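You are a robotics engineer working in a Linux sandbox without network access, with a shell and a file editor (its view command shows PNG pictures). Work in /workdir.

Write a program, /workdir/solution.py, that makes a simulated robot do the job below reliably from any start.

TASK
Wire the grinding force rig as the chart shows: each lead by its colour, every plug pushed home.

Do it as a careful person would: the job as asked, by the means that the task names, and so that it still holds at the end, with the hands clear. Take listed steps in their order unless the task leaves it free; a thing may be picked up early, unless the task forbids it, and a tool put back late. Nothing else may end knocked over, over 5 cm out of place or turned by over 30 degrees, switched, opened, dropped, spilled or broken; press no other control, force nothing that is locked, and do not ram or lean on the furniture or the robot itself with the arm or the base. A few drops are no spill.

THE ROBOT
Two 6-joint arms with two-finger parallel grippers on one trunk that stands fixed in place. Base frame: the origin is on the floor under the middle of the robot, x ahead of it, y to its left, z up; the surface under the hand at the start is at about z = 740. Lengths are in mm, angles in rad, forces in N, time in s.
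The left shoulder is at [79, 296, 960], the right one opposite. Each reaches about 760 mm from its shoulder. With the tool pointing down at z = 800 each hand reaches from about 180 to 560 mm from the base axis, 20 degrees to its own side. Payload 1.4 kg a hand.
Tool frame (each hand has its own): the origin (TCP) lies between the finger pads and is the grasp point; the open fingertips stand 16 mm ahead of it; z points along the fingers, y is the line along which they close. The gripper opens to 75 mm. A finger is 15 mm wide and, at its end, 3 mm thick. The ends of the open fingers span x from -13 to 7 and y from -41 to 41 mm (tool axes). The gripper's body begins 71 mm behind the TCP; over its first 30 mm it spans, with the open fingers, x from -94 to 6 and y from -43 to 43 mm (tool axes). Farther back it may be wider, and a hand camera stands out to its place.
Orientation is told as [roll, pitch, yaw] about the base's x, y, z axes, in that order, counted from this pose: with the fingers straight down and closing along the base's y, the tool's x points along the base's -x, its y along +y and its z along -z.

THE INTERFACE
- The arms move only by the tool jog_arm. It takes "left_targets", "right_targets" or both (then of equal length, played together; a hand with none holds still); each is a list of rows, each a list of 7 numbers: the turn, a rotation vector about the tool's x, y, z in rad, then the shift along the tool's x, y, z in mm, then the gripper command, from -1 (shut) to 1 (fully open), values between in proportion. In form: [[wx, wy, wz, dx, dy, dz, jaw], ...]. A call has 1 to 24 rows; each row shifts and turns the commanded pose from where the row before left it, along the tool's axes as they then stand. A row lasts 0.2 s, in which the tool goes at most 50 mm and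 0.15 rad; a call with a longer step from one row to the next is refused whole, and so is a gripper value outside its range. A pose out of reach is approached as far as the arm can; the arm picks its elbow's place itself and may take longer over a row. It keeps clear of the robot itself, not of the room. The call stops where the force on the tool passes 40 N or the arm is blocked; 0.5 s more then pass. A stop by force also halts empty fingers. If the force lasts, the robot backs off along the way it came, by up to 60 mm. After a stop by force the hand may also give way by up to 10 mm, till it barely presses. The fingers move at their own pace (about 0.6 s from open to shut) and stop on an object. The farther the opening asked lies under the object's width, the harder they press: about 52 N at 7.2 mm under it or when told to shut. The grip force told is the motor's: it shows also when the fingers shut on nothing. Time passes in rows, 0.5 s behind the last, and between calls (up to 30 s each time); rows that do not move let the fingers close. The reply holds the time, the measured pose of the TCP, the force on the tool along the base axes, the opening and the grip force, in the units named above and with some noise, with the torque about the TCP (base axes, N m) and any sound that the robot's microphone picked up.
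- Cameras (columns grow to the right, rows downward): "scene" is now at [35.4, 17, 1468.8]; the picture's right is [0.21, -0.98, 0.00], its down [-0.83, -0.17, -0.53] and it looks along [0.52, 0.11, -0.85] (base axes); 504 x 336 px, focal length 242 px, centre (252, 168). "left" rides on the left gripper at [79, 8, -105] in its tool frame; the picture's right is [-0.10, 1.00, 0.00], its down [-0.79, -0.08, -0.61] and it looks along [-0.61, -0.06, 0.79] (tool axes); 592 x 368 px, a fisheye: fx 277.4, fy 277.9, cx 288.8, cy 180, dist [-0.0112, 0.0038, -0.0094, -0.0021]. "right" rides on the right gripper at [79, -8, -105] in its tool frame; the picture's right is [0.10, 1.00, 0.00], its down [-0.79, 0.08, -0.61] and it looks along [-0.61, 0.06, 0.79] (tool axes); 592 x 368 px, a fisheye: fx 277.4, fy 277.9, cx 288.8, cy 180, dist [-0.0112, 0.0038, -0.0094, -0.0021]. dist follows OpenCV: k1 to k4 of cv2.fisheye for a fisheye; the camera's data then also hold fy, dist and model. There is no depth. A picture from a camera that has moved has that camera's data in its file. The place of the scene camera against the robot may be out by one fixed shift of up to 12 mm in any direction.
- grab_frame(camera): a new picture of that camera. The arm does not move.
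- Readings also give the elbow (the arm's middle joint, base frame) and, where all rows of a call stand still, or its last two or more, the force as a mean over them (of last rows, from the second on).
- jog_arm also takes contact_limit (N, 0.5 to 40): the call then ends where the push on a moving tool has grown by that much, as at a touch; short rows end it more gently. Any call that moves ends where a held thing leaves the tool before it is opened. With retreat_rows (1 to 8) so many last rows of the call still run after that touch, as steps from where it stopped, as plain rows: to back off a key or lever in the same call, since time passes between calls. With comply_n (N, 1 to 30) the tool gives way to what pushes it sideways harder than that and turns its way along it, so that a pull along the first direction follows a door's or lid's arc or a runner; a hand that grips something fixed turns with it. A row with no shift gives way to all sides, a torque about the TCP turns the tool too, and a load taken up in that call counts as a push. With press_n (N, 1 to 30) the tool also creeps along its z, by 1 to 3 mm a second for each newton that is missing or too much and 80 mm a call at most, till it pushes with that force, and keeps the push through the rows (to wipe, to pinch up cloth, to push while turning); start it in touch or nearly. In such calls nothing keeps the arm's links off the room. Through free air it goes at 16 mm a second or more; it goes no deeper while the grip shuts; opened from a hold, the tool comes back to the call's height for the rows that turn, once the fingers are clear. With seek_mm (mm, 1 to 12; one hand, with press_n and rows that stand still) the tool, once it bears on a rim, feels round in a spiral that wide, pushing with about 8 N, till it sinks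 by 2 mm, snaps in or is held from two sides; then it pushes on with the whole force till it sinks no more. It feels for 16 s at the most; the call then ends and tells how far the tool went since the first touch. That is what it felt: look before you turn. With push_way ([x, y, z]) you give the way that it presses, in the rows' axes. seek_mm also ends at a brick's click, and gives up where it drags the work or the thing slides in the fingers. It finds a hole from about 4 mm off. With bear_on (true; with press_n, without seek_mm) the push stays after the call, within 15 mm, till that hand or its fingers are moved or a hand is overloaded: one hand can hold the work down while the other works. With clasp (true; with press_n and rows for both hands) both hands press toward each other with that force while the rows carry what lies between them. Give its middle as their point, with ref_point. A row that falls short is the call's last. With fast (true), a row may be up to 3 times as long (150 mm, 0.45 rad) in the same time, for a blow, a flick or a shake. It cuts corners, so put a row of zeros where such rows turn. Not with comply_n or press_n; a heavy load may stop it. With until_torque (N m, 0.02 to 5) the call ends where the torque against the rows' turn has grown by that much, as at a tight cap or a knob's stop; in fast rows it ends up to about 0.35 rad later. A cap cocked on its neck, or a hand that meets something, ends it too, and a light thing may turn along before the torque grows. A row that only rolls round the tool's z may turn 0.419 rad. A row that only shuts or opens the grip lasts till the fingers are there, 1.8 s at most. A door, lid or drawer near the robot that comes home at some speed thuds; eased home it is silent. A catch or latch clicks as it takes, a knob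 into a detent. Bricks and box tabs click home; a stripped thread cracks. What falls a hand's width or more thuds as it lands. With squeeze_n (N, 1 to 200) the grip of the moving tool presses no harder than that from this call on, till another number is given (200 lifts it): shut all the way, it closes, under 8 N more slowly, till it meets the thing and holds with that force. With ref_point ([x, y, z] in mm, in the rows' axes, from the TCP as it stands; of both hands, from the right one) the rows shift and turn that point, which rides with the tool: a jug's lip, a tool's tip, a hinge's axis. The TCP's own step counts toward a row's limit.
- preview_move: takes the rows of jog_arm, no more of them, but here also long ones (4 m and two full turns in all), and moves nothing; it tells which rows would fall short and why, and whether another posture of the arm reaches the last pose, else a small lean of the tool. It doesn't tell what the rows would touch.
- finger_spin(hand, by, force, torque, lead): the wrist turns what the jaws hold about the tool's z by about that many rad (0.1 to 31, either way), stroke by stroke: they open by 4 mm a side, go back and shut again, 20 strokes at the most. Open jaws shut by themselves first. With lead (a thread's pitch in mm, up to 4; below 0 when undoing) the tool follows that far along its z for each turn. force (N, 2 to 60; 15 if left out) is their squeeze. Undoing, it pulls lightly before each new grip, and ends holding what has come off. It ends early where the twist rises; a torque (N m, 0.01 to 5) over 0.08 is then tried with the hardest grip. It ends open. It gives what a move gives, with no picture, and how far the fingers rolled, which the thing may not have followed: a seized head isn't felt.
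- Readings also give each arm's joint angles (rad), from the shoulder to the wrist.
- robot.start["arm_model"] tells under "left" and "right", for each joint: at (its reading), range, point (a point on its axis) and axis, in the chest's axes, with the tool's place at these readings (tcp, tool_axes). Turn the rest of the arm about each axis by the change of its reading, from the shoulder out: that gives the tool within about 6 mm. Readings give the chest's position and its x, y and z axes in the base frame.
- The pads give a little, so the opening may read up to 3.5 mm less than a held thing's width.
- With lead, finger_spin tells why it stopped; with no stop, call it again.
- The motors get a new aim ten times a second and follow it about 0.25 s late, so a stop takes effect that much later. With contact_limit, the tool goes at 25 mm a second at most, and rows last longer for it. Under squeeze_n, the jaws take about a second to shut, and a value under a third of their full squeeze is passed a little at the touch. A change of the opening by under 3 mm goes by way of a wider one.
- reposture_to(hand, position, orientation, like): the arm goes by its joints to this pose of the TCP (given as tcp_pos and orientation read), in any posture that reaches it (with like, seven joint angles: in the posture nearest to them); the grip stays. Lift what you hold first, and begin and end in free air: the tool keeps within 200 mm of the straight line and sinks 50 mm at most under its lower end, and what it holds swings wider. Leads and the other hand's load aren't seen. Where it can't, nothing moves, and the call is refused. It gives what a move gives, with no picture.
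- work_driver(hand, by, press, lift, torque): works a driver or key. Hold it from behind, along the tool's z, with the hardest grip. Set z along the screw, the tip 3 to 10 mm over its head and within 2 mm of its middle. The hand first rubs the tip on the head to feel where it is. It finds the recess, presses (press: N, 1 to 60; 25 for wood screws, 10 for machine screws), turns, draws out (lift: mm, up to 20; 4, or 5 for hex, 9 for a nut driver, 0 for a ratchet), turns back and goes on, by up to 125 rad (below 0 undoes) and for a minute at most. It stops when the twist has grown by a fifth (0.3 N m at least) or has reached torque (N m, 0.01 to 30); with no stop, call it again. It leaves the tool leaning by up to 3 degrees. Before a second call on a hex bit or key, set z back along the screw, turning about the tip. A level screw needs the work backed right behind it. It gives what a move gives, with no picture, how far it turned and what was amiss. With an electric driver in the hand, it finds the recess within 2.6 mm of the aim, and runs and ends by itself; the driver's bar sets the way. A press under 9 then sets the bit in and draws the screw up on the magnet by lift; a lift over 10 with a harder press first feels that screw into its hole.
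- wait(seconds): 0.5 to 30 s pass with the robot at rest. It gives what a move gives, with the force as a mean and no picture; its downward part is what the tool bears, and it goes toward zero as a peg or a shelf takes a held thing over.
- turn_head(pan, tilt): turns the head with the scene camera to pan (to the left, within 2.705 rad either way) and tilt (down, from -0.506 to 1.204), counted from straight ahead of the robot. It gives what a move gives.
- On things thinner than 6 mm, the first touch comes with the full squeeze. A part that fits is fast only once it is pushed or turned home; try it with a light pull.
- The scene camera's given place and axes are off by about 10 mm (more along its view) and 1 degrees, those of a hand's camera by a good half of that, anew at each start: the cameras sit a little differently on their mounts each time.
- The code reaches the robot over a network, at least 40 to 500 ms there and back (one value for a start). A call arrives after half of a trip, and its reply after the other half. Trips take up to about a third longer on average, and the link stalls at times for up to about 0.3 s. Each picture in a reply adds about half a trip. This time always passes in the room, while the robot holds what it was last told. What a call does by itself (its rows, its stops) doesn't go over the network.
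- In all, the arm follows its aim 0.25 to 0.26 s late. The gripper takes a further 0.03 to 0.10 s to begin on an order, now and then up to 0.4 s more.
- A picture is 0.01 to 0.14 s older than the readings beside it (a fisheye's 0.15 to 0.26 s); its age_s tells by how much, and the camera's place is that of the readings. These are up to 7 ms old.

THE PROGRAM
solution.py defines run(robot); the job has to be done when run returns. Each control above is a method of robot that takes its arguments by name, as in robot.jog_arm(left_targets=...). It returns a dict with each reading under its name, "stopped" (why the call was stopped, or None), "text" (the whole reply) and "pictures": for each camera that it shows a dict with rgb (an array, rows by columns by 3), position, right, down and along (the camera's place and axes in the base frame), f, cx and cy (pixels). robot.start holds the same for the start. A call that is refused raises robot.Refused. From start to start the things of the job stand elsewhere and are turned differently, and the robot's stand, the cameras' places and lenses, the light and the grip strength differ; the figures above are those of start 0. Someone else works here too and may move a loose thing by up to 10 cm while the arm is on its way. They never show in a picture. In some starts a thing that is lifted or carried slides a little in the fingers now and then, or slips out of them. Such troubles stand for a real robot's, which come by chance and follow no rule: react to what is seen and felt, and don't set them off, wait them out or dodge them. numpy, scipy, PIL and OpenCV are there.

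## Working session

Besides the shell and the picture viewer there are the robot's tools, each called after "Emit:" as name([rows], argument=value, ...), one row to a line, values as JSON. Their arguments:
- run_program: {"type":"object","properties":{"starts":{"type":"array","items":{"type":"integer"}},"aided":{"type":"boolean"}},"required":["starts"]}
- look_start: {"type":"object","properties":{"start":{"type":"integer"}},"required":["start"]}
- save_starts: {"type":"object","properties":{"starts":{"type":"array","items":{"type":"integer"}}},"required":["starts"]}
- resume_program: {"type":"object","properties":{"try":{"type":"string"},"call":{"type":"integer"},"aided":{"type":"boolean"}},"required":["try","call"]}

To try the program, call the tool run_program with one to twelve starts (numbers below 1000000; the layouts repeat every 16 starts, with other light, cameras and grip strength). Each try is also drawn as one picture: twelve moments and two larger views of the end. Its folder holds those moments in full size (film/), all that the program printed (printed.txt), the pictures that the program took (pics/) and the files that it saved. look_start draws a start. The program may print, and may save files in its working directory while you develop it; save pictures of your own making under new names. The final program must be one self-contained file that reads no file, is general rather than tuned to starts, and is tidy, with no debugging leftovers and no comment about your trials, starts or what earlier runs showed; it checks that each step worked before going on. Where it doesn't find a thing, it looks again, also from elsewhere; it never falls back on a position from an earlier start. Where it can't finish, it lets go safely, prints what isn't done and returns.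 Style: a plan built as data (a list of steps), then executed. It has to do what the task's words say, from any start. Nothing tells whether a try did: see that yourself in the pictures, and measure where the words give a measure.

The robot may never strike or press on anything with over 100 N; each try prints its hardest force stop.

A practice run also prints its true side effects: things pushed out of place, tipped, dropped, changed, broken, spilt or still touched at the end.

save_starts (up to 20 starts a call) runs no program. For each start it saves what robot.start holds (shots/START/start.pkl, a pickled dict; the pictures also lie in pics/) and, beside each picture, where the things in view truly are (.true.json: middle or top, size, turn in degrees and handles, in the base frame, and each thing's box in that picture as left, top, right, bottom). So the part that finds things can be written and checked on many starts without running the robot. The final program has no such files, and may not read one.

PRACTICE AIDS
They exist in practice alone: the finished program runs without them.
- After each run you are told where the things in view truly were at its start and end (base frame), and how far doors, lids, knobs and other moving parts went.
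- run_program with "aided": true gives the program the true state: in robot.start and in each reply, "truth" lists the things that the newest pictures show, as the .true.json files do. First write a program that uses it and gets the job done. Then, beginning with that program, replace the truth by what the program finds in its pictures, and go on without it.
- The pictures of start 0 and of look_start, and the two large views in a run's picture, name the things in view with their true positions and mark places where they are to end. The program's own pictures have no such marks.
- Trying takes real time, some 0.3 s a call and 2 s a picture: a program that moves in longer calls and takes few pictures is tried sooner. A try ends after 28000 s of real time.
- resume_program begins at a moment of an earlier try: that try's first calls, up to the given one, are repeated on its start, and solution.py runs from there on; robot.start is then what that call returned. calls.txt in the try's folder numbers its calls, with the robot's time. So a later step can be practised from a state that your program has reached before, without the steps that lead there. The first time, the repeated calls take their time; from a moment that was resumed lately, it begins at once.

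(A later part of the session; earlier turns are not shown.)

```bash
cd /workdir && cat src/p4_rig.py src/p5_leads.py
```

```text
# ---------------------------------------------------------------- the rig

Sighting = namedtuple("Sighting", "view device offsets pixels")


def on_front(pose, offsets):
    """Points at socket height on the front of a device whose front's middle is at pose = (x, y, yaw)."""
    return np.array([pose[0], pose[1], SOCKET_Z]) + np.multiply.outer(offsets, rightward(pose[2]))


def off_sight(seen, pose, higher=0.0):
    """How far the sockets of a device in this pose lie off the lines along which they were seen."""
    return np.cross(on_front(pose, seen.offsets) + higher * UP - seen.view.place, seen.view.rays(seen.pixels))


def box_corners(pose, left, right, near, far, low, high):
    return np.array([[pose[0], pose[1], TABLE] + u * rightward(pose[2]) + v * heading(pose[2]) + w * UP
                     for u in (left, right) for v in (near, far) for w in (low, high)])


def hand_points(opening):
    """Points on the edges of the fingers, the gripper's body, the wrist and the camera, in the tool frame."""
    half = opening / 2
    sections = [(z, front, 5.5, half + thick) for z, front, thick in FINGER]
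    sections += [(-60, -80, 5.5, max(half + 32, 46)), (-71, -94, 6, 46), (-101, -94, 6, 46), (-170, -80, -10, 35)]
    table = np.array(sections)[::-1]
    points = []
    for z in np.r_[np.linspace(16, -101, 17), -135, -170]:
        front, rear, side = (np.interp(z, table[:, 0], table[:, k]) for k in (1, 2, 3))
        points += [[x, y, z] for x in np.linspace(front, rear, 5) for y in (-side, 0, side)]
    points += [[x, y, z] for x in (64, 96) for y in (-24, 0, 24) for z in (-125, -90)]
    return np.array(points)


class Rig:
    """Where the devices stand and what is plugged in; their sockets also calibrate the arms."""

    def __init__(self):
        self.poses = {}
        self.plugged = {}

    def socket(self, socket):
        device, label = socket
        return on_front(self.poses[device], RIG[device].sockets[label]), self.poses[device][2]

    def corner(self, device, end):
        """A device's left (-1) or right (1) front corner on the bench, and the ways along its front and its side."""
        pose = self.poses[device]
        return on_front(pose, end * RIG[device].width / 2) * [1, 1, 0] + TABLE * UP, -end * rightward(pose[2]), heading(pose[2])

    def sightings(self, view):
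        """The rings of this view, sorted to their sockets."""
        rings, found = find_rings(view), []
        for device, box in RIG.items():
            free = np.array([u for label, u in box.sockets.items() if (device, label) not in self.plugged], float)
            pixels = np.array([ring.pixel for ring in rings if ring.device == device])
            if not len(free) or not len(pixels):
                continue
            spots = view.on_plane(pixels, SOCKET_Z * UP, UP)
            order = np.argsort(-spots[:, 1])
            gaps = np.linalg.norm(np.diff(spots[order], axis=0), axis=1)
            if len(pixels) == len(free) and (abs(gaps / np.diff(free) - 1) < 0.25).all():
                found.append(Sighting(view, device, free, pixels[order]))
            elif device in self.poses:
                expected = on_front(self.poses[device], free)
                spots = view.on_plane(pixels, expected[0], heading(self.poses[device][2]))
                misses = np.linalg.norm(expected[:, None] - spots, axis=2)
                near = misses.min(1) < 12
                if near.any():
                    found.append(Sighting(view, device, free[near], pixels[misses.argmin(1)[near]]))
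        return found

    def place_roughly(self, seen):
        spots = seen.view.on_plane(seen.pixels, SOCKET_Z * UP, UP)
        yaw = self.poses[seen.device][2] if seen.device in self.poses else 0.0
        if len(spots) > 1:
            yaw = np.arctan2(*(spots[-1] - spots[0])[:2] * [1, -1])
        middle = spots.mean(0) - seen.offsets.mean() * rightward(yaw)
        self.poses[seen.device] = np.array([middle[0], middle[1], yaw])

    def calibrate(self, arm, sightings, tips, devices):
        """Fit the arm's errors and the devices' poses to all sightings; return each one's misfit in pixels."""
        joints, slack = np.array([[seen.view.q, seen.view.slack] for seen in sightings]).transpose(1, 0, 2)
        which = np.concatenate([[k] * len(seen.offsets) for k, seen in enumerate(sightings)])
        pixels = np.vstack([seen.pixels for seen in sightings])
        lens, count = sightings[0].view.lens, len(ERROR_USUAL)
        start = np.array([self.poses[device] for device in devices])

        def unpack(x):
            poses = start + x[count:].reshape(-1, 3) * [50, 50, 0.5]
            return ERROR_USUAL + x[:count] * ERROR_SPREAD, dict(zip(devices, poses))

        def misfit(errors, poses):
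            places, axes = arm.camera_pose(joints, slack, errors)
            points = np.vstack([on_front(poses[seen.device], seen.offsets) for seen in sightings])
            return lens(np.einsum("ni,nij->nj", points - places[which], axes[which])) - pixels

        def residuals(x, outlier):
            errors, poses = unpack(x)
            rings = misfit(errors, poses).ravel()
            place, axes = arm.camera_mount(errors)
            fingers = [lens((point - place) @ axes) - pixel for point, pixel in tips]
            return np.r_[rings / 0.3 / (1 + (rings / outlier) ** 2) ** 0.33, np.ravel(fingers) / 0.3, x]

        x = np.r_[(arm.errors - ERROR_USUAL) / ERROR_SPREAD, np.zeros(start.size)]
        for outlier in (5.0, 0.8):
            x = least_squares(residuals, x, args=(outlier,), max_nfev=25, ftol=1e-4).x
        arm.errors, poses = unpack(x)
        self.poses.update(poses)
        for seen in sightings:
            seen.view.update()
        off = np.linalg.norm(misfit(arm.errors, poses), axis=1)
        return np.array([np.median(off[which == k]) for k in range(len(sightings))])

    def face(self, sightings):
        """Turn a device about its one free socket till its front looks the same in all these sightings of it."""
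        device, offset = sightings[0].device, sightings[0].offsets[0]
        box, ring = RIG[device], on_front(self.poses[device], offset)
        across, up = np.arange(4 - box.width / 2, box.width / 2 - 4) - offset, np.arange(-36, 26)
        images = [(np.log(seen.view.rgb.mean(-1) + 15), cv2.dilate(seen.view.fingers(), np.ones((9, 9))))
                  for seen in sightings]

        def likeness(yaw):
            fronts = []
            for (view, _, _, pixels), (grey, fingers) in zip(sightings, images):
                points = plane_grid(view.on_plane(pixels[0], ring, heading(yaw)), rightward(yaw), UP, across, up)
                front = view.sample(points, grey)
                detail = np.clip(cv2.GaussianBlur(front, (0, 0), 1) - cv2.GaussianBlur(front, (0, 0), 3), -0.15, 0.15)
                fronts.append(unit((detail * (view.shows(points) & (view.sample(points, fingers) < 0.5))).ravel()))
            return sum(a @ b for a, b in combinations(fronts, 2))

        yaw = max(np.linspace(-0.9, 0.9, 73), key=likeness)
        self.poses[device] = np.r_[(ring - offset * rightward(yaw))[:2], yaw]

    def misplaced(self, seen):
        """How far these rings are from where their device is thought to stand."""
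        return np.linalg.norm(off_sight(seen, self.poses[seen.device]), axis=1).max()

    def follow(self, sightings, spread=(2.0, 2.0, 0.02)):
        """Bring a device's pose up to date from new sightings of it."""
        before = self.poses[sightings[0].device]

        def residuals(x):
            off = np.vstack([off_sight(seen, x[:3], x[3]) for seen in sightings])
            return np.r_[off.ravel() / 0.3, (x[:3] - before) / spread, x[3] / 0.9]

        self.poses[sightings[0].device] = least_squares(residuals, np.r_[before, 0]).x[:3]

    def solids(self):
        """Everything to keep clear of, as (pose, left, right, near, far, low, high)."""
        solids = [(pose, -RIG[name].width / 2, RIG[name].width / 2, 0, RIG[name].depth, 0, RIG[name].height)
                  for name, pose in self.poses.items()]
        if "heat probe" in self.poses:
            solids.append((self.poses["heat probe"], -45, 45, 30, 60, 70, 127))
        for device, label in self.plugged:
            offset = RIG[device].sockets[label]
            solids.append((self.poses[device], offset - 7, offset + 7, -45, 0, 32, 47))
        return solids

    def distance(self, points):
        """How far each point is from the nearest solid or the space under it; below zero inside."""
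        nearest = np.full(points.shape[:-1], 1000.0)
        for pose, left, right, near, far, _, high in self.solids():
            local = points - [pose[0], pose[1], TABLE]
            u, v = local @ rightward(pose[2]), local @ heading(pose[2])
            out = np.stack([np.maximum(left - u, u - right), np.maximum(near - v, v - far), local[..., 2] - high], -1)
            nearest = np.minimum(nearest, np.linalg.norm(np.maximum(out, 0), axis=-1) + np.minimum(out.max(-1), 0))
        return nearest

    def hidden(self, view):
        """Mask of the pixels that the solids cover."""
        mask = np.zeros(view.rgb.shape[:2], np.float32)
        shares = np.linspace(0, 1, 5)[:, None, None, None]
        for solid in self.solids():
            corners = box_corners(*solid)
            points = (corners * shares + corners[:, None] * (1 - shares)).reshape(-1, 3)
            points = points[unit(points - view.place) @ view.axes[:, 2] > 0.2]
            if len(points) > 2:
                fill_hull(mask, view.pixels(points))
        return mask


# ---------------------------------------------------------------- finding leads

BARREL_RADIUS, BARREL_HALF, PIN_TIP, BOOT_END = 6.0, 15.0, 25.0, 25.0  # a plug, from its barrel's middle
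LYING_Z = TABLE + BARREL_RADIUS
SHORTEST_LEAD, LONGEST_LEAD = 280.0, 410.0
NEAREST_EDGE, FARTHEST_EDGE = 200.0, 260.0  # where the bench may begin
YAWS = np.linspace(-np.pi, np.pi, 48, endpoint=False)
AHEAD = np.array([heading(yaw) for yaw in YAWS])

Plug = namedtuple("Plug", "centre yaw score covered", defaults=[False])


def colour_share(rgb, colour):
    """From 0 to 1: how much of each pixel has this strong colour, whatever the light on it."""
    red, green, blue = np.moveaxis(rgb, -1, 0)
    excess, full = {
        "red": (red - np.maximum(1.5 * green - 0.5 * blue, blue), 0.62),
        "green": (green - np.maximum(red, blue), 0.42),
        "blue": (blue - np.maximum(red, green), 0.42),
        "yellow": (np.minimum(red, 1.3 * green) - blue - np.maximum(green - red, 0), 0.62),
    }[colour]
    return np.clip(excess / (rgb.max(-1) + 12) / full, 0, 1)


def cylinder(centre, axis, radius, start, end):
    """Points on both rims of a cylinder."""
    side = unit(np.cross(axis, UP + [0.01, 0, 0]))
    angles = np.linspace(0, 2 * np.pi, 20, endpoint=False)[:, None]
    rim = centre + radius * (np.cos(angles) * side + np.sin(angles) * np.cross(side, axis))
    return np.vstack([rim + start * axis, rim + end * axis])


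class Bench:
    """A hand camera's picture laid flat on the bench, as a map of each lead's colour."""

    def __init__(self, view, rig, middle, reach, step=1.0):
        self.view, self.step = view, step
        self.corner = np.array([middle[0] - reach, middle[1] - reach, LYING_Z])
        steps = np.arange(0, 2 * reach, step)
        points = plane_grid(self.corner, heading(0), heading(np.pi / 2), steps, steps)
        covered = cv2.dilate(np.maximum(rig.hidden(view), view.fingers()), np.ones((7, 7)))
        self.seen = view.shows(points) & (view.sample(points, covered) < 0.5)
        self.rgb = view.sample(points)
        self.maps = {colour: colour_share(self.rgb, colour) * self.seen for colour in CHART if colour != "white"}
        self.maps["white"] = self.white_share() * (points[..., 0] > self.front_edge() + 6)
        self.hanging = {colour: rig.socket(socket) for socket, colour in rig.plugged.items()}
        self.covers = {colour: self.cover(colour) for colour in CHART}

    def front_edge(self):
        """The x of the bench's front edge: the last long, sharp line across the picture near the robot."""
        xs = np.arange(NEAREST_EDGE, FARTHEST_EDGE)
        points = plane_grid(self.view.place * [0, 1, 0] + TABLE * UP, heading(0), rightward(0), xs, np.arange(-200, 200, 4))
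        light, shown = np.log(self.view.sample(points).mean(-1) + 15), self.view.shows(points)
        shown = shown[:, 4:] & shown[:, :-4]
        sharp = (abs(light[:, 4:] - light[:, :-4]) > 0.12) & shown
        return xs[2:-2][sharp.sum(0) > np.maximum(0.6 * shown.sum(0), 12)].max(initial=NEAREST_EDGE)

    def white_share(self):
        """White is what is narrow and much lighter than the bench on both sides of it."""
        grey = self.rgb.min(-1) + 6
        plain = (self.seen & (grey > 0.6 * self.rgb.max(-1))).astype(np.float32)
        light, weight = (cv2.GaussianBlur(image, (0, 0), 12 / self.step) for image in (grey * plain, plain))
        bench = np.where(plain > 0, grey, light / (weight + 1e-6))
        bench = cv2.resize(bench, None, fx=0.5, fy=0.5, interpolation=cv2.INTER_AREA).clip(0, 255).astype(np.uint8)
        disc = cv2.getStructuringElement(cv2.MORPH_ELLIPSE, (int(13 / self.step) | 1,) * 2)
        bench = np.maximum(cv2.medianBlur(bench, int(22 / self.step) | 1), cv2.morphologyEx(bench, cv2.MORPH_OPEN, disc))
        excess = (grey / np.maximum(cv2.resize(bench, grey.shape[::-1]), 25) - 1) * plain
        top = cv2.dilate(cv2.GaussianBlur(excess, (0, 0), 1.0 / self.step), np.ones((int(7 / self.step) | 1,) * 2))
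        return np.clip((excess / np.maximum(top, 0.4) - 0.25) / 0.5, 0, 1)

    def cover(self, colour):
        """Mask of where a lead may be. A plugged one hangs in the air, nearer to the camera than the map has it."""
        _, labels, stats, _ = cv2.connectedComponentsWithStats((self.maps[colour] > 0.5).astype(np.uint8))
        large = stats[:, cv2.CC_STAT_AREA] * self.step ** 2 > (110 if colour == "white" else 20)
        mask = (large[labels] & (labels > 0)).astype(np.uint8)
        heights = np.arange(0, 38 if colour in self.hanging else 1, 3)
        nadir, scales = self.cells(self.view.place), 1 - heights / (self.view.place[2] - LYING_Z)
        return np.max([cv2.warpAffine(mask, np.c_[k * np.eye(2), (1 - k) * nadir], mask.shape) for k in scales], 0)

    def others(self, colour, among=CHART):
        return np.max([self.covers[other] * (other != colour and other in among) for other in CHART], 0)

    def cells(self, points):
        return (points[..., :2] - self.corner[:2]) / self.step

    def at(self, image, points, outside=0):
        """Values of a map at a two-dimensional array of points."""
        columns, rows = np.moveaxis(self.cells(points).astype(np.float32), -1, 0)
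        return cv2.remap(np.asarray(image, np.float32), columns, rows, cv2.INTER_LINEAR, borderValue=outside)

    def silhouette(self, centre, yaw):
        """Outlines, in cells, of the barrel and the boot of a plug that lies there."""
        place = self.view.place
        for shape in ((BARREL_RADIUS, -BARREL_HALF, BARREL_HALF), (3.5, -BOOT_END, -BARREL_HALF)):
            rays = cylinder(centre, heading(yaw), *shape) - place
            yield self.cells(place + rays * (LYING_Z - place[2]) / rays[:, 2:])

    def fit_plug(self, colour, centre, yaw):
        """The plug whose outline fits best near this guess; its score tells how well."""
        half = int(56 / self.step)
        corner = np.round(self.cells(centre)).astype(int) - half
        shape = (2 * half + 1,) * 2
        columns, rows = np.meshgrid(*(np.arange(shape[0], dtype=np.float32) + np.float32(c) for c in corner))
        share, seen = (cv2.remap(image.astype(np.float32), columns, rows, cv2.INTER_NEAREST)
                       for image in (self.maps[colour], self.seen))
        gain = share - 0.1 - 0.4 * seen

        def mask(x):
            barrel, boot = self.silhouette(centre + [x[0], x[1], 0], yaw + x[2] / 20)
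            return np.maximum(outline(barrel, corner, shape), outline(boot, corner, shape))

        x = minimize(lambda x: -(mask(x) * gain).sum(), np.zeros(3), method="Nelder-Mead",
                     options={"initial_simplex": np.vstack([np.zeros(3), 3 * np.eye(3)]), "xatol": 0.1, "fatol": 1e9}).x
        inside = mask(x)
        rim = cv2.dilate(inside, np.ones((int(6 / self.step) * 2 + 1,) * 2)) - inside
        score = (inside * share).sum() / (inside.sum() + 1) - (rim * (share + 0.5 - 0.5 * seen)).sum() / (rim.sum() + 1)
        return Plug(centre + [x[0], x[1], 0], wrap(yaw + x[2] / 20), score)

    def clutter(self, colour, spot, yaw, opening, radius, ahead):
        """Area (mm2) of other cables at a part of a lead, where the fingers would catch them."""
        along, across = np.arange(-16, ahead + 1.0), np.arange(-opening / 2 - 4, opening / 2 + 4.1)
        points = plane_grid(spot, rightward(yaw), heading(yaw), across, along)
        own = self.at(self.maps[colour], points) * (abs(across) > radius + 5.5)
        return (np.maximum(self.at(self.others(colour), points), own) > 0.5).sum()

    def room(self, taken):
        """Map of the distance to a mask."""
        return np.minimum(cv2.distanceTransform((taken == 0).astype(np.uint8), cv2.DIST_L2, 3), 1000) * self.step

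    def headroom(self, colour, spots):
        """For each of a row of spots, how far aside of it the nearest other lead hangs."""
        return self.at(self.room(self.others(colour, self.hanging)), spots[None], 1000)[0]

    def runs_under(self, colour, corner, along, back):
        """Whether a lead meets both sides of a device's corner without going round it."""
        steps = np.arange(-14, 120.0)[:, None]
        lines = np.array([steps * along - 14 * back, steps * back - 14 * along, -0.25 * abs(steps) * (along + back)])
        at_front, at_side, round_it = self.at(self.maps[colour], corner + lines).max(1) > 0.5
        return at_front and at_side and not round_it

    def beyond(self, colour, spot, reach):
        """Mask of a lead but for its part within reach of a spot."""
        (rows, columns), (column, row) = np.indices(self.seen.shape), self.cells(spot)
        return (self.maps[colour] > 0.5) & (np.hypot(columns - column, rows - row) * self.step > reach)

    def peaks(self, colour, blur, spacing):
        """Spots where a colour lies thickest, the thickest first."""
        thick = cv2.GaussianBlur(self.maps[colour].astype(np.float32), (0, 0), blur / self.step)
        cells = np.argwhere((thick > 0.42) & (thick == cv2.dilate(thick, np.ones((int(spacing / self.step),) * 2))))
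        return [self.corner + np.array([column, row, 0]) * self.step
                for row, column in sorted(cells, key=lambda cell: -thick[tuple(cell)])]

    def round_about(self, colour, spot, forward, sideways):
        """Mean of a colour over a pattern of points, for each of the pattern's turns about a spot."""
        spokes = [AHEAD * f + np.cross(AHEAD, UP) * s for f in forward for s in sideways]
        return self.at(self.maps[colour], spot + np.stack(spokes, 1)).mean(1)

    def cable(self, colour, spot, yaw):
        """A cable's course from a spot on, followed in steps of 6 mm and across short gaps."""
        course, lost = [spot], 0
        while lost < 6 and len(course) < 75:
            fits = self.round_about(colour, course[-1], (4, 8, 12), (-1.5, 0, 1.5)) - 0.25 * wrap(YAWS - yaw) ** 2
            yaw = YAWS[fits.argmax()]
            course.append(course[-1] + 6 * heading(yaw))
            lost = 0 if fits.max() > 0.3 else lost + 1
        return np.array(course[:len(course) - lost])

    def tail(self, colour, plug):
        """The cable's course from a plug on."""
        return self.cable(colour, plug.centre - BOOT_END * heading(plug.yaw), plug.yaw + np.pi)

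    def courses(self, colour):
        """The stretches of a lead's cable that are in view."""
        found = []
        for spot in self.peaks(colour, 2.0, 20)[:20]:
            if spot[0] > NEAREST_EDGE and all(apart(course, spot).min() > 10 for course in found):
                yaw = YAWS[self.round_about(colour, spot, (-12, -6, 6, 12), (-1, 1)).argmax()]
                found.append(np.vstack([self.cable(colour, spot, yaw + np.pi)[:0:-1], self.cable(colour, spot, yaw)]))
        return [course for course in found if len(course) > 10]

    def plug_at(self, colour, spot):
        """The plug that a thick spot would be; it scores less where the colour runs on ahead, or no cable behind."""
        fits = (self.round_about(colour, spot, (-12, -6, 6, 12), (-3, 3))
                + self.round_about(colour, spot, (-25, -30, -35, -40), (-1, 1))
                - self.round_about(colour, spot, (32, 37, 42), (-1, 1))
                - self.round_about(colour, spot, (-8, 0, 8), (-12, 12)))
        plug = self.fit_plug(colour, spot, YAWS[fits.argmax()])
        ahead, across = heading(plug.yaw), rightward(plug.yaw)
        onward = self.round_about(colour, plug.centre + BARREL_HALF * ahead, (15, 19, 23), (0,))
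        top = plane_grid(plug.centre, across, ahead, np.arange(-4, 5), np.arange(-20, 12))
        tail = self.tail(colour, plug)
        bare = len(tail) < 6 and self.shows(tail[-1], 12)
        score = plug.score - 0.2 * onward[abs(wrap(YAWS - plug.yaw)) < 1].max() - 0.15 * bare
        return plug._replace(score=score, covered=self.at(self.others(colour), top).mean() > 0.06)

    def plugs(self, colour):
        """The loose plugs of a colour, the clearest first."""
        found = []
        for spot in self.peaks(colour, 5.5, 25)[:6]:
            plug = self.plug_at(colour, spot)
            clear = plug.score > (0.58 if self.behind_own_end(colour, plug) else 0.42)
            if clear and plug.centre[0] > NEAREST_EDGE and all(apart(plug.centre, old.centre) > 14 for old in found):
                found.append(plug)
        return sorted(found, key=lambda plug: -plug.score)

    def behind_own_end(self, colour, plug):
        """Whether the lead's plugged end, which looks thick from near by, stands in the line of sight."""
        if colour not in self.hanging:
            return False
        point, yaw = self.hanging[colour]
        end = point - np.arange(0, 81, 10)[:, None] * heading(yaw) - self.view.place
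        return np.linalg.norm(np.cross(end, unit(plug.centre - self.view.place)), axis=1).min() < 25

    def shows(self, spot, reach=30):
        steps = np.linspace(-reach, reach, 7)
        return self.at(self.seen, plane_grid(spot, heading(0), rightward(0), steps, steps)).mean() > 0.95


class Hold(namedtuple("Hold", "centre pitch")):
    """A plug in the fingers: its barrel's middle in the tool frame, and the hand's pitch at which it is level."""

    @property
    def axis(self):
        return attitude(0, self.pitch)[0]

    @property
    def tip(self):
        return self.centre + PIN_TIP * self.axis

    def pose(self, tip, yaw, roll=0.0, nod=0.0):
        rot = attitude(yaw, self.pitch + nod, roll)
        return tip - rot @ self.tip, rot

    def as_seen(self, view):
        """The hold that this picture shows: from the top of the barrel's front rim and the bottom of its rear rim."""
        place, axes = view.arm.camera_mount(view.arm.errors)
        upward, shifts = attitude(0, self.pitch)[2], np.arange(-7, 7.01, 0.25)

        def edge(along, radius, angles):
            spokes = np.cos(angles)[:, None] * upward + np.sin(angles)[:, None] * [0, 1, 0]
            centres = self.centre + along * self.axis + shifts[:, None, None] * upward - place
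            inner, outer = (np.log(view.sample(view.place + (centres + r * spokes) @ axes @ view.axes.T) + 15)
                            for r in (radius - 0.8, radius + 0.8))
            contrast = np.linalg.norm(2 * (inner - outer) - (inner - outer).mean(-1, keepdims=True), axis=-1)
            return np.sort(contrast, 1)[:, :len(angles) * 2 // 3].mean(1) - 0.003 * shifts ** 2

        sector = np.linspace(0.3, 1.1, 8)
        scores = (edge(BARREL_HALF, BARREL_RADIUS, np.linspace(-0.9, 0.9, 13))[:, None]
                  + edge(-BARREL_HALF, BARREL_RADIUS + 1, np.pi + np.r_[-sector, sector])
                  - 0.012 * (shifts[:, None] - shifts) ** 2)
        front, rear = shifts[list(np.unravel_index(scores.argmax(), scores.shape))]
        print('   hold', front, rear, round(scores.max(), 2)) #D
        if scores.max() < 0.22:
            raise Trouble("the plug does not sit in the fingers")
        return Hold(self.centre + (front + rear) / 2 * upward, self.pitch - np.arctan2(front - rear, 2 * BARREL_HALF))


def seated(view, point, yaw, colour):
    """Whether this picture shows a plug of this colour in the socket at that point."""
    barrel = view.sample(plane_grid(point, rightward(yaw), -heading(yaw), np.arange(-8, 9), np.arange(8, 28, 2)))
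    if colour == "white":
        share = (barrel.min(-1) > 0.75 * barrel.max(-1)) & (barrel.min(-1) > 0.8 * np.median(view.rgb))
    else:
        share = colour_share(barrel, colour) > 0.4
    ring = ring_near(view, point, yaw, 4) #D
    print('   seated', colour, round(share.mean(), 2), round(view.ring_score, 2)) #D
    return share.mean() > 0.25 and ring_near(view, point, yaw, 4) is None
```

Emit:
look_start(start=4)

```text
time: 0.0
left_tcp_pos: [306.9, 250.1, 1017.5]
left_orientation: [0.004, -0.007, 0.002]
left_force: [0.6, 0.6, 0.8]
left_wrist_torque: [-0.01, -0.04, 0.0]
left_width: 74.9
left_grip_force: 0.1
left_joint angles: [0.171, 0.091, 0.0, 1.58, 1.464, 1.574, 0.173]
left_elbow: [103.1, 292.0, 1223.1]
right_tcp_pos: [266.7, -61.9, 993.5]
right_orientation: [-0.004, -0.005, 0.004]
right_force: [0.0, -0.4, 0.2]
right_wrist_torque: [0.01, -0.02, -0.02]
right_width: 74.9
right_grip_force: 0.0
right_joint angles: [0.763, 0.284, 0.0, 1.445, 1.412, 1.578, 0.759]
right_elbow: [128.0, -234.9, 1213.0]
chest position: [-0.1, 0.1, 960.0]
chest axes: [[1.0, 0.0, 0.0], [0.0, 1.0, 0.0], [0.0, 0.0, 1.0]]
head pan, tilt: [0.323, 1.045]
pictures: runs/053_start4/pics/000_scene.png, runs/053_start4/pics/000_right.png, runs/053_start4/pics/000_left.png
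```

View /workdir/runs/053_start4/pics/000_scene.png

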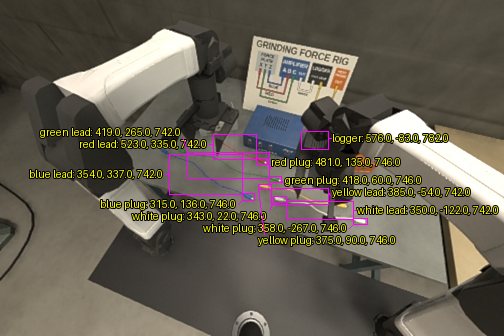

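View /workdir/runs/052_start4/film.png

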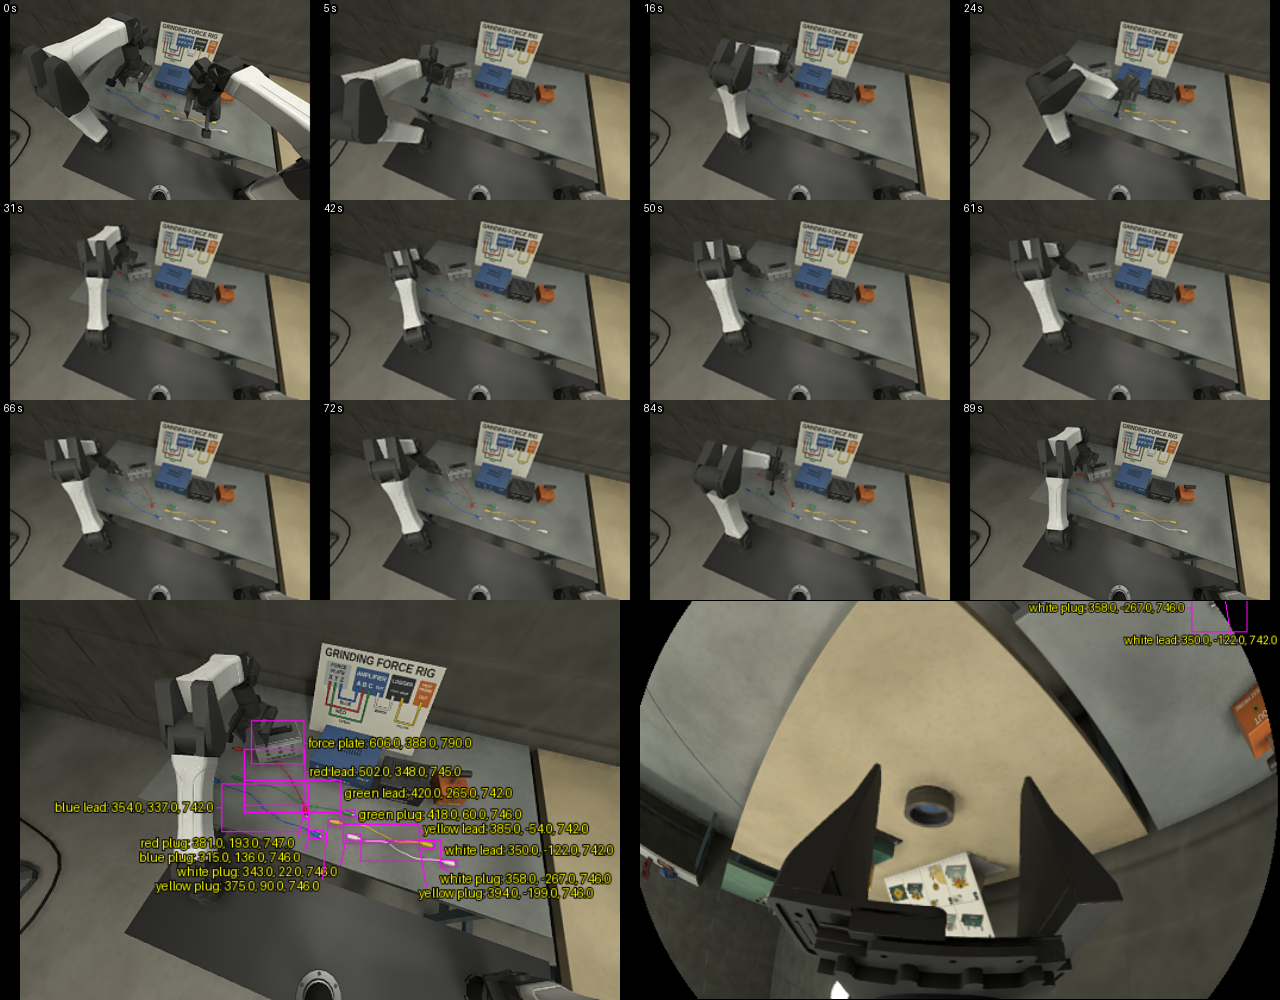

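```bash
cd /workdir && grep -v "   lag" runs/052_start4/trace.txt | cut -c1-260; cat runs/052_start4/printed.txt | cut -c1-300; cat src/e_push.py; cat show2.py
```

```text
left 8 14 [0.39 0.41 0.42 0.49] {'force plate': array([560.01, 355.69,   0.58]), 'amplifier': array([526.65, 121.57,  -0.01])}
   down 0 0 0.8 -2 [-3.4 -1.7  3.1] [ 1.17 -2.79 -8.97] 1.2
   down 0 0 0.3 -2 [-4.5 -2.2  4.1] [  3.19  -1.32 -10.5 ] 1.2
12.6
[np.float64(29.978491848622344), np.float64(63.11582326136586), np.float64(31.573320216966838)]
   3 0.6 [4.72 5.51 0.89] [ 2.4  0.4 -4.3] 12.2 None 10 [([607.0, 388.0, 790.0], -56.0, 1)]
   5 1.0 [4.86 5.34 0.96] [ 1.  -0.3 -4.5] 12.2 None 10 [([607.0, 388.0, 790.0], -56.0, 1)]
   7 4.4 [7.25 6.04 1.66] [ 1.  -0.1 -2.9] 12.2 None 11 [([607.0, 389.0, 790.0], -56.0, 1)]
   7 9.6 [9.22 6.5  2.25] [ 1.  -0.3 -4.4] 12.2 None 12 [([607.0, 388.0, 790.0], -56.0, 1)]
   7 11.2 [8.63 6.68 2.04] [ 3.4  0.5 -5.1] 12.2 None 13 [([607.0, 388.0, 790.0], -56.0, 1)]
   9 15.2 [12.02  5.85  3.25] [ 5.2  2.1 -5.1] 12.2 None 14 [([607.0, 389.0, 790.0], -56.0, 1)]
   9 17.2 [10.33  4.55  2.85] [ 5.4  0.5 -7.5] 12.2 None 15 [([607.0, 389.0, 790.0], -56.0, 1)]
   9 18.0 [10.49  4.55  2.9 ] [ 4.8  0.4 -7.8] 12.2 None 16 [([607.0, 389.0, 790.0], -56.0, 1)]
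   11 19.1 [9.45 4.78 2.53] [ 4.2  0.4 -8.6] 12.2 None 17 [([607.0, 389.0, 790.0], -56.0, 1)]
   13 22.8 [4.42 5.03 0.85] [ 3.4  0.4 -5.2] 12.2 None 18 [([607.0, 389.0, 790.0], -55.0, 1)]
   13 33.1 [10.95  2.68  3.28] [ 2.1 -1.6 -6.6] 11.5 None 19 [([606.0, 388.0, 790.0], -55.0, 1)]
   13 38.6 [ 8.93 -0.53  3.  ] [ 3.6 -1.5 -9.6] 11.5 None 20 [([606.0, 388.0, 790.0], -55.0, 1)]
   13 40.6 [ 8.3  -2.06  2.98] [  4.7  -2.2 -10.2] 11.5 None 21 [([606.0, 388.0, 790.0], -55.0, 1)]
   13 42.3 [ 8.47 -2.64  3.1 ] [ 5.  -1.9 -9.6] 11.9 None 22 [([606.0, 388.0, 790.0], -55.0, 1)]
   15 44.7 [ 8.4  -3.96  3.24] [  5.2  -1.6 -10.7] 11.9 None 23 [([606.0, 388.0, 790.0], -55.0, 1)]
   15 46.2 [ 8.24 -4.15  3.21] [  5.5  -2.1 -11.4] 11.5 None 24 [([606.0, 388.0, 790.0], -55.0, 1)]
   17 49.9 [ 7.88 -7.24  3.46] [  7.8  -1.4 -13.6] 11.5 None 25 [([606.0, 388.0, 790.0], -55.0, 1)]
   17 51.0 [ 7.6  -8.25  3.49] [  7.2  -3.2 -13.6] 11.5 None 26 [([606.0, 388.0, 790.0], -55.0, 1)]
   19 53.1 [ 8.33 -9.56  3.89] [  9.2  -1.9 -16.2] 11.5 None 27 [([606.0, 388.0, 790.0], -55.0, 1)]
   19 53.0 [ 7.25 -9.56  3.53] [  6.4  -3.  -16.3] 11.5 None 28 [([606.0, 388.0, 790.0], -55.0, 1)]
      ! 74 heard: thud
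      ! 74 stopped in row 2 (left hand): the held thing left the tool; the commanded pose is now the measured one
   21 93.3 [25.58  8.87  7.35] [0.  0.8 0.6] 0.0 stopped in row 2 (left hand): the held thing left the tool; the commanded pose is now the measured one 29 [([606.0, 388.0, 790.0], -55.0, 1)]
   relocate force plate
   moved [-0.25  0.17  0.03]
DONE pose [-0.25  0.17  0.03] corner -0.24857979309484038 -2.2781296996029807 pic 34
def _exp(robot):
    job=Job(robot); job.survey('left'); arm=job.arms['left']; rig=job.rig; dev='force plate'
    first=rig.poses[dev].copy()
    c0=rig.corner(dev,-1)
    job.look_down(arm,c0[0]+6*UP)
    for step in range(4):
        corner,along,back=rig.corner(dev,-1)
        way=unit(back+0.25*along)
        spot=corner+16*along+42*UP
        rot=attitude(bearing(way)-0.4,1.25)@turn(-1.57*UP); tip=np.array([4,0,16.])
        arm.opening=0.0
        job.travel(arm,(spot-25*way-rot@tip+60*UP,rot))
        arm.go((spot-25*way-rot@tip,rot))
        arm.creep(tip,spot,way,(15,8,2,-2))
        p0=arm.where(tip); up=0; force=4; gone=0
        for _ in range(30):
            q=arm.aim(spot+(3+gone)*way-rot@tip,rot,arm.slack,exact=False)
            stop=arm.trace([q+arm.lead_for(q,force*(way+up*UP),tip)]*2)
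            d=arm.where(tip)-p0
            print('  ',force,round(d@back,1),round(d@along,1),round(d[2],1),arm.force,turn_between(rot,arm.pose[1]),'lag',round(np.linalg.norm(arm.command[0]-arm.reading[0])),round(np.linalg.norm(turn_between(arm.command[1],arm.reading[1])),2),stop)
            last,gone=gone,max(gone,d@way-5)
            if d@back>27 or stop or d[2]>20 or force>31: break
            if gone<last+2: force+=4 if force<16 else 1.5
        if not stop:
            arm.trace([q+arm.lead_for(q,f*(way+up*UP),tip) for f in np.linspace(force,0,8)])
        arm.go((arm.pose[0]-25*way,rot),(arm.pose[0]-45*way+90*UP,rot))
        job.relocate(arm,dev)
        c=rig.corner(dev,-1)[0]-c0[0]
        print('pose',rig.poses[dev]-first,'corner',c@c0[1],c@c0[2], 'centre', rig.poses[dev][:2]+55*heading(rig.poses[dev][2])[:2]-first[:2]-55*heading(first[2])[:2])
        under=job.look_down(arm,rig.corner(dev,-1)[0]+6*UP).runs_under('red',*rig.corner(dev,-1)); print('pic',len(robot.log)-1,under)
        if not under or c@c0[2]>55: break
def run(robot):
    robot=Logged(robot); import sys; robot.out=sys.stdout;  sys.stdout=open('trace.txt','w',buffering=1)
    try: _exp(robot)
    except Exception: traceback.print_exc()
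    robot.save(); sys.stdout=robot.out
from dev import *
run=sys.argv[1]; ks=[int(x) for x in sys.argv[2].split(',')]; cols=int(sys.argv[3]) if len(sys.argv)>3 else 3
d=f'runs/{run}'; log,st=pickle.load(open(d+'/log.pkl','rb'))
fs=[f for f in sorted(glob.glob(d+'/pics/*.png'),key=lambda f:int(os.path.basename(f).split('_')[0])) if not os.path.basename(f).startswith('000_')]
ims=[]
for k in ks:
    im=cv2.imread(fs[k])[:,:,::-1]
    if 'scene' not in fs[k]: im=im[::-1,::-1]
    ims.append(txt(np.ascontiguousarray(im),f'{k} {log[k][2]}',sz=.55,xy=(2,16)))
sheet(ims,cols,sc=float(sys.argv[4]) if len(sys.argv)>4 else min(1,2.7/cols))
```

```bash
cd /workdir && python3 show2.py 052_start4 0,2,3,4,8,34 2 1.3
```

```text
(no output)
```

View /workdir/v/a.png

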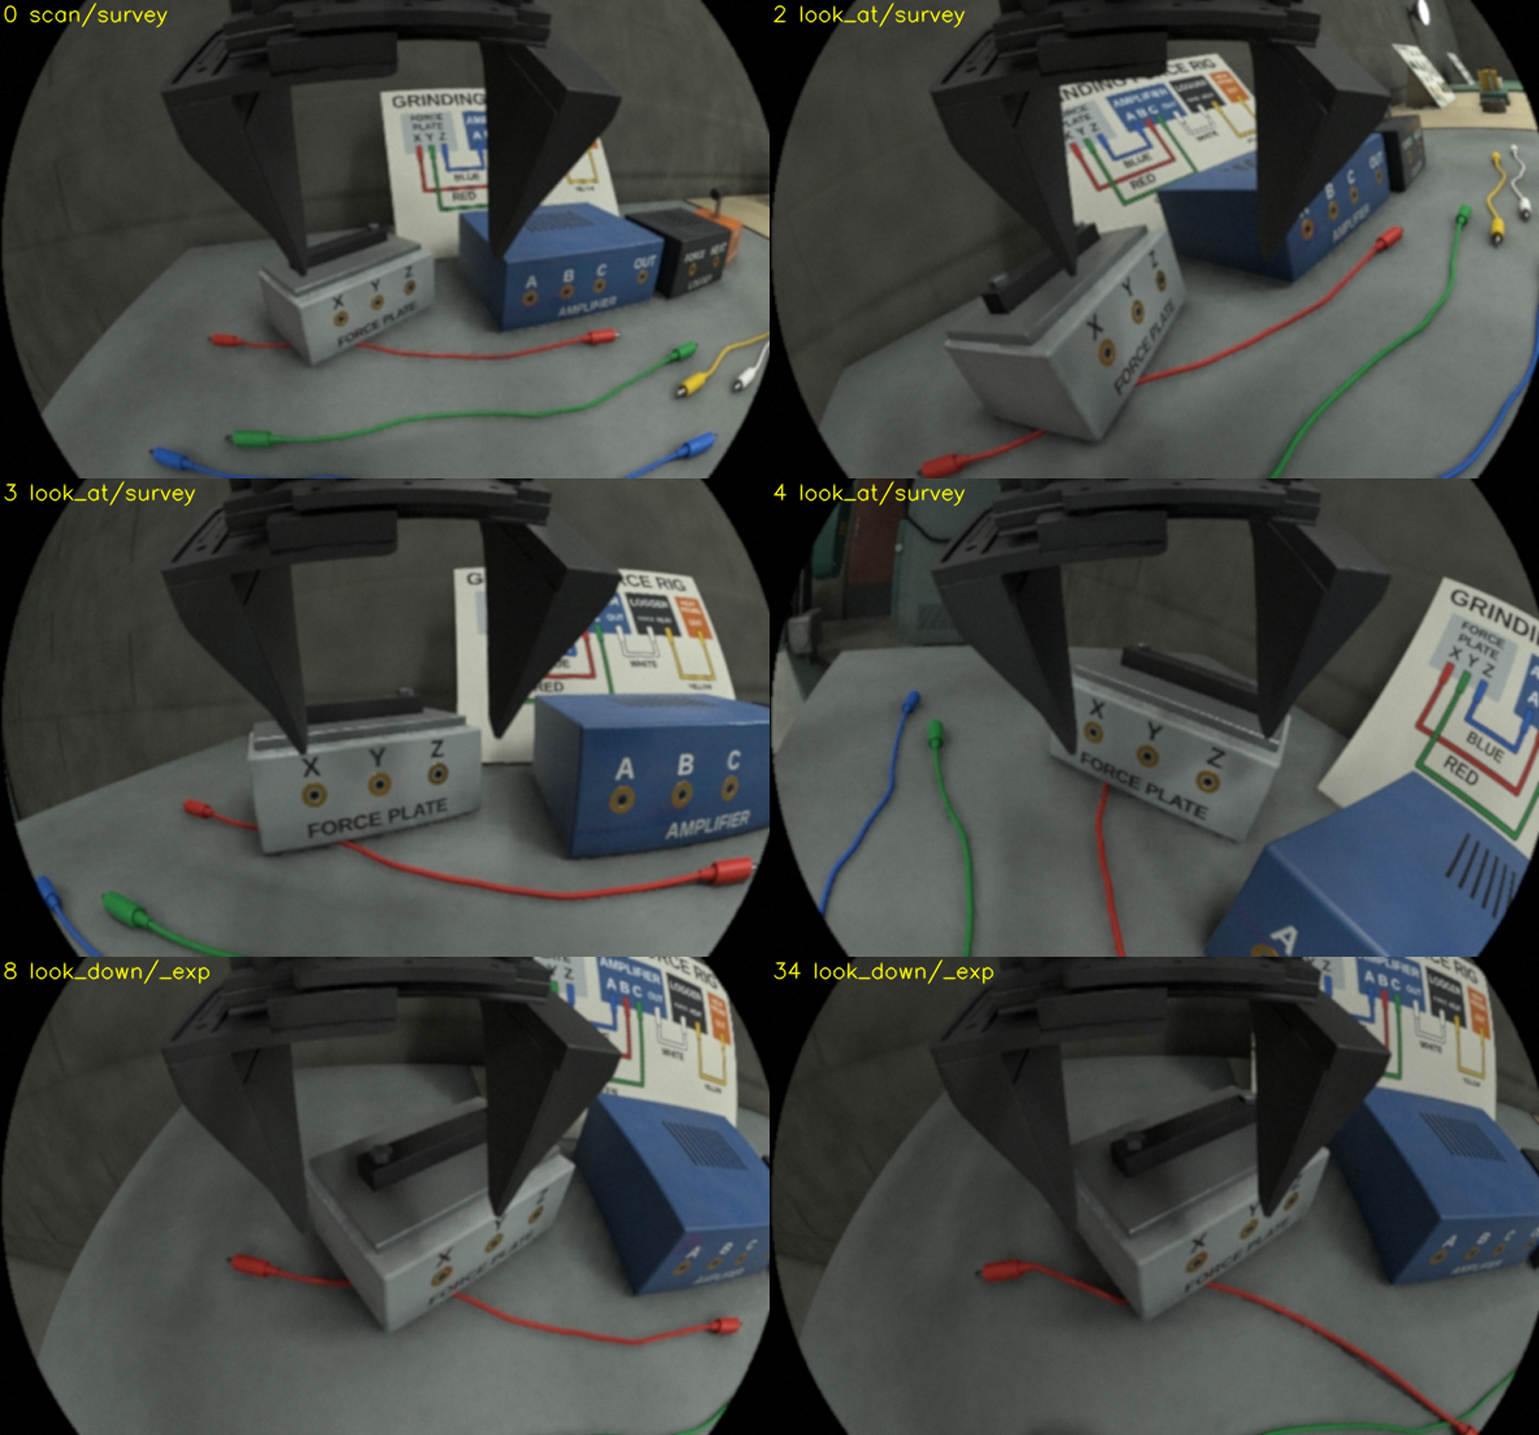

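```bash
cd /workdir && cat dev.py t_un.py; cat src/p2_view.py
```

```text
import sys,glob,json,pickle,os,re,time
sys.path.insert(0,'/workdir')
os.environ['OMP_NUM_THREADS']='1';os.environ['OPENBLAS_NUM_THREADS']='1'
import numpy as np,cv2
np.set_printoptions(precision=2,suppress=True,linewidth=200)
for _f in sorted(glob.glob('/workdir/src/p*.py')): exec(compile(open(_f).read(),_f,'exec'))
def loadpic(f):
    p=json.load(open(f[:-4]+'.json')); p['rgb']=cv2.imread(f)[:,:,::-1].copy()
    for k in('position','right','down','along'): p[k]=np.array(p[k])
    return p
class Fake: pass
def load(run):
    """arms and all views of a run"""
    d=f'/workdir/runs/{run}'
    log,st=pickle.load(open(d+'/log.pkl','rb'))
    st=dict(st); st['pictures']={c:loadpic(f'{d}/pics/000_{c}.png') for c in('left','right','scene')}
    rb=Fake(); rb.start=st; arms={s:Arm(rb,s) for s in('left','right')}
    fs=[f for f in sorted(glob.glob(d+'/pics/*.png'),key=lambda f:int(os.path.basename(f).split('_')[0])) if not os.path.basename(f).startswith('000_')]
    views=[]
    for f,l in zip(fs,log):
        p=loadpic(f); c=l[0]
        if c=='scene': v=View(p)
        else:
            a=arms[c]; rot=camera_axes(p)@a.mount[1].T
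            a.pass_through(a.chain.inverse(p['position']-rot@a.mount[0],rot,a.chain.home)[0]); v=View(p,a,a.q,a.slack)
        v.tag=l[2]; v.truth=l[1]; v.file=f; v.cam=c; views.append(v)
    return arms,views
def sheet(ims,cols,name='a',sc=1):
    H=max(i.shape[0] for i in ims);W=max(i.shape[1] for i in ims);o=[]
    for i in ims:
        i=np.clip(i,0,255).astype(np.uint8)
        if i.ndim==2: i=np.dstack([i]*3)
        t=np.zeros((H,W,3),np.uint8); t[:i.shape[0],:i.shape[1]]=i; o.append(t)
    while len(o)%cols: o.append(o[0]*0)
    m=np.vstack([np.hstack(o[i:i+cols]) for i in range(0,len(o),cols)])
    if sc!=1: m=cv2.resize(m,None,fx=sc,fy=sc,interpolation=cv2.INTER_AREA if sc<1 else cv2.INTER_CUBIC)
    cv2.imwrite(f'/workdir/v/{name}.png',m[:,:,::-1])
def up(v): return np.ascontiguousarray((v.rgb[::-1,::-1] if v.arm else v.rgb).clip(0,255)).astype(np.uint8)
def txt(im,s,xy=(2,12),c=(255,255,0),sz=.4): cv2.putText(im,str(s),(int(xy[0]),int(xy[1])),0,sz,c,1,cv2.LINE_AA); return im

def recal(run):
    """arms calibrated offline from the survey views of a run"""
    arms,V=load(run); ex=[e for e in pickle.load(open(f'/workdir/runs/{run}/extra.pkl','rb')) if e[0] in arms]; rig=Rig(); rig.poses={k:v.copy() for k,v in ex[-1][2].items()}
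    for side,_,P in ex:
        a=arms[side]; vs=[v for v in V if v.cam==side and 'look_from' in v.tag]
        for _ in range(2):
            S=[x for v in vs for x in rig.sightings(v) if x.device in rig.poses]
            m=rig.calibrate(a,S,find_fingertips(vs),sorted({x.device for x in S}))
    for v in V: v.update()
    return arms,V,rig
def truth(s):
    T={}
    for f in glob.glob(f'/workdir/shots/{s%16}/pics/*.true.json'):
        for t in json.load(open(f))['things']: T[(t['name'],tuple(t['centre']))]=t
    return list(T.values())
from dev import *
run=sys.argv[1]; arms,V=load(run)
ex=pickle.load(open(f'runs/{run}/extra.pkl','rb')); e=[x for x in ex if x[0]=='left'][0]; arms['left'].errors=e[1]
ims=[]
for k in map(int,sys.argv[2].split(',')):
    v=V[k]; v.update()
    pts=plane_grid(np.array([660,600,742.]),-heading(np.pi/2),-heading(0),np.arange(0,330,.6),np.arange(0,220,.6))
    im=np.clip(v.sample(pts),0,255).astype(np.uint8).copy()
    for x in range(450,660,50): cv2.line(im,(0,int((660-x)/.6)),(549,int((660-x)/.6)),(0,255,255),1)
    for y in range(300,600,50): cv2.line(im,(int((600-y)/.6),0),(int((600-y)/.6),366),(0,255,255),1)
    ims.append(txt(im,str(k)))
sheet(ims,3 if len(ims)!=4 else 2)

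# ---------------------------------------------------------------- cameras

def camera_axes(picture):
    return Rotation.from_matrix(np.array([picture[k] for k in ("right", "down", "along")]).T).as_matrix()


def white_balanced(rgb):
    """The picture without its colour cast, taking the bench and the wall for grey."""
    pixels = rgb[::3, ::3].reshape(-1, 3)
    pixels = pixels[(pixels.min(1) > 35) & (pixels.max(1) < 235) & (pixels.max(1) < 1.5 * pixels.min(1))]
    if not len(pixels):
        return rgb
    return rgb / np.median(pixels / pixels.mean(1, keepdims=True), 0)


class View:
    """A picture with its lens and, for a hand camera, the joints that it was taken at."""

    def __init__(self, picture, arm=None, q=None, slack=None):
        self.rgb = white_balanced(np.asarray(picture["rgb"], np.float32))
        self.focal = np.array([picture["f"], picture.get("fy", picture["f"])])
        self.centre = np.array([picture["cx"], picture["cy"]])
        self.dist = picture.get("dist")
        self.arm, self.q, self.slack = arm, q, slack
        self.place, self.axes = np.array(picture["position"], float), camera_axes(picture)
        self.opening = arm.width if arm else None
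        self.update()

    def update(self):
        if self.arm:
            self.place, self.axes = self.arm.camera_pose(self.q, self.slack, self.arm.errors)

    def stretch(self, angle):
        return 1 + sum(k * angle ** (2 * n + 2) for n, k in enumerate(self.dist))

    def lens(self, points):
        """Pixels of points given in the camera's own axes."""
        if self.dist is None:
            return points[..., :2] / points[..., 2:] * self.focal + self.centre
        side = np.linalg.norm(points[..., :2], axis=-1, keepdims=True) + 1e-9
        angle = np.minimum(np.arctan2(side, points[..., 2:]), 1.4)
        return points[..., :2] / side * angle * self.stretch(angle) * self.focal + self.centre

    def pixels(self, points):
        return self.lens((points - self.place) @ self.axes)

    def rays(self, pixels):
        """Unit directions of pixels in the base frame."""
        xy = (pixels - self.centre) / self.focal
        if self.dist is None:
            return unit(np.concatenate([xy, np.ones_like(xy[..., :1])], -1)) @ self.axes.T
        angle = bent = np.linalg.norm(xy, axis=-1, keepdims=True)
        for _ in range(8):
            angle = bent / self.stretch(angle)
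        return np.concatenate([unit(xy) * np.sin(angle), np.cos(angle)], -1) @ self.axes.T

    def on_plane(self, pixels, point, normal):
        rays = self.rays(pixels)
        return self.place + rays * ((point - self.place) @ normal / (rays @ normal))[..., None]

    def shows(self, points, margin=4):
        pixels = self.pixels(points)
        inside = ((pixels > margin) & (pixels < np.array(self.rgb.shape[1::-1]) - 1 - margin)).all(-1)
        return inside & (unit(points - self.place) @ self.axes[:, 2] > 0.55)

    def sample(self, points, image=None):
        """The picture's (or a same-sized image's) values at a two-dimensional array of points."""
        pixels = self.pixels(points).astype(np.float32)
        return cv2.remap(self.rgb if image is None else image, pixels[..., 0], pixels[..., 1], cv2.INTER_LINEAR)

    def fingers(self):
        """Mask of the pixels that the hand's own fingers cover."""
        mask = np.zeros(self.rgb.shape[:2], np.float32)
        place, axes = self.arm.camera_mount(self.arm.errors)
        for side, sections in product((-1, 1), (FINGER[:2], FINGER[1:])):
            points = np.array([[x, side * (self.opening / 2 + y), z] for z, front, thick in sections
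                               for x in (5.5, front) for y in (0, thick)])
            fill_hull(mask, self.lens((points - place) @ axes))
        return mask


def fill_hull(mask, pixels):
    cv2.fillConvexPoly(mask, cv2.convexHull(np.round(pixels).astype(np.int32)), 1.0)


def plane_grid(origin, across, down, columns, rows):
    return origin + columns[None, :, None] * across + rows[:, None, None] * down


def outline(pixels, corner, shape, fine=4):
    """Soft mask of the pixels' convex hull, in a window of this shape that begins at corner."""
    mask = np.zeros((shape[0] * fine, shape[1] * fine), np.uint8)
    hull = cv2.convexHull(np.round(((pixels - corner + 0.5) * fine - 0.5) * 16).astype(np.int32))
    cv2.fillConvexPoly(mask, hull, 255, cv2.LINE_8, 4)
    return cv2.resize(mask, shape[::-1], interpolation=cv2.INTER_AREA).astype(np.float32) / 255


def peak(scores):
    """Column and row of the highest score, to a fraction of a step."""
    row, column = np.clip(np.unravel_index(scores.argmax(), scores.shape), 1, np.array(scores.shape) - 2)

    def vertex(a, b, c):
        return np.clip((a - c) / (2 * (a - 2 * b + c) - 1e-9), -1, 1)

    return np.array([column + vertex(*scores[row, column - 1:column + 2]),
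                     row + vertex(*scores[row - 1:row + 2, column])])
```

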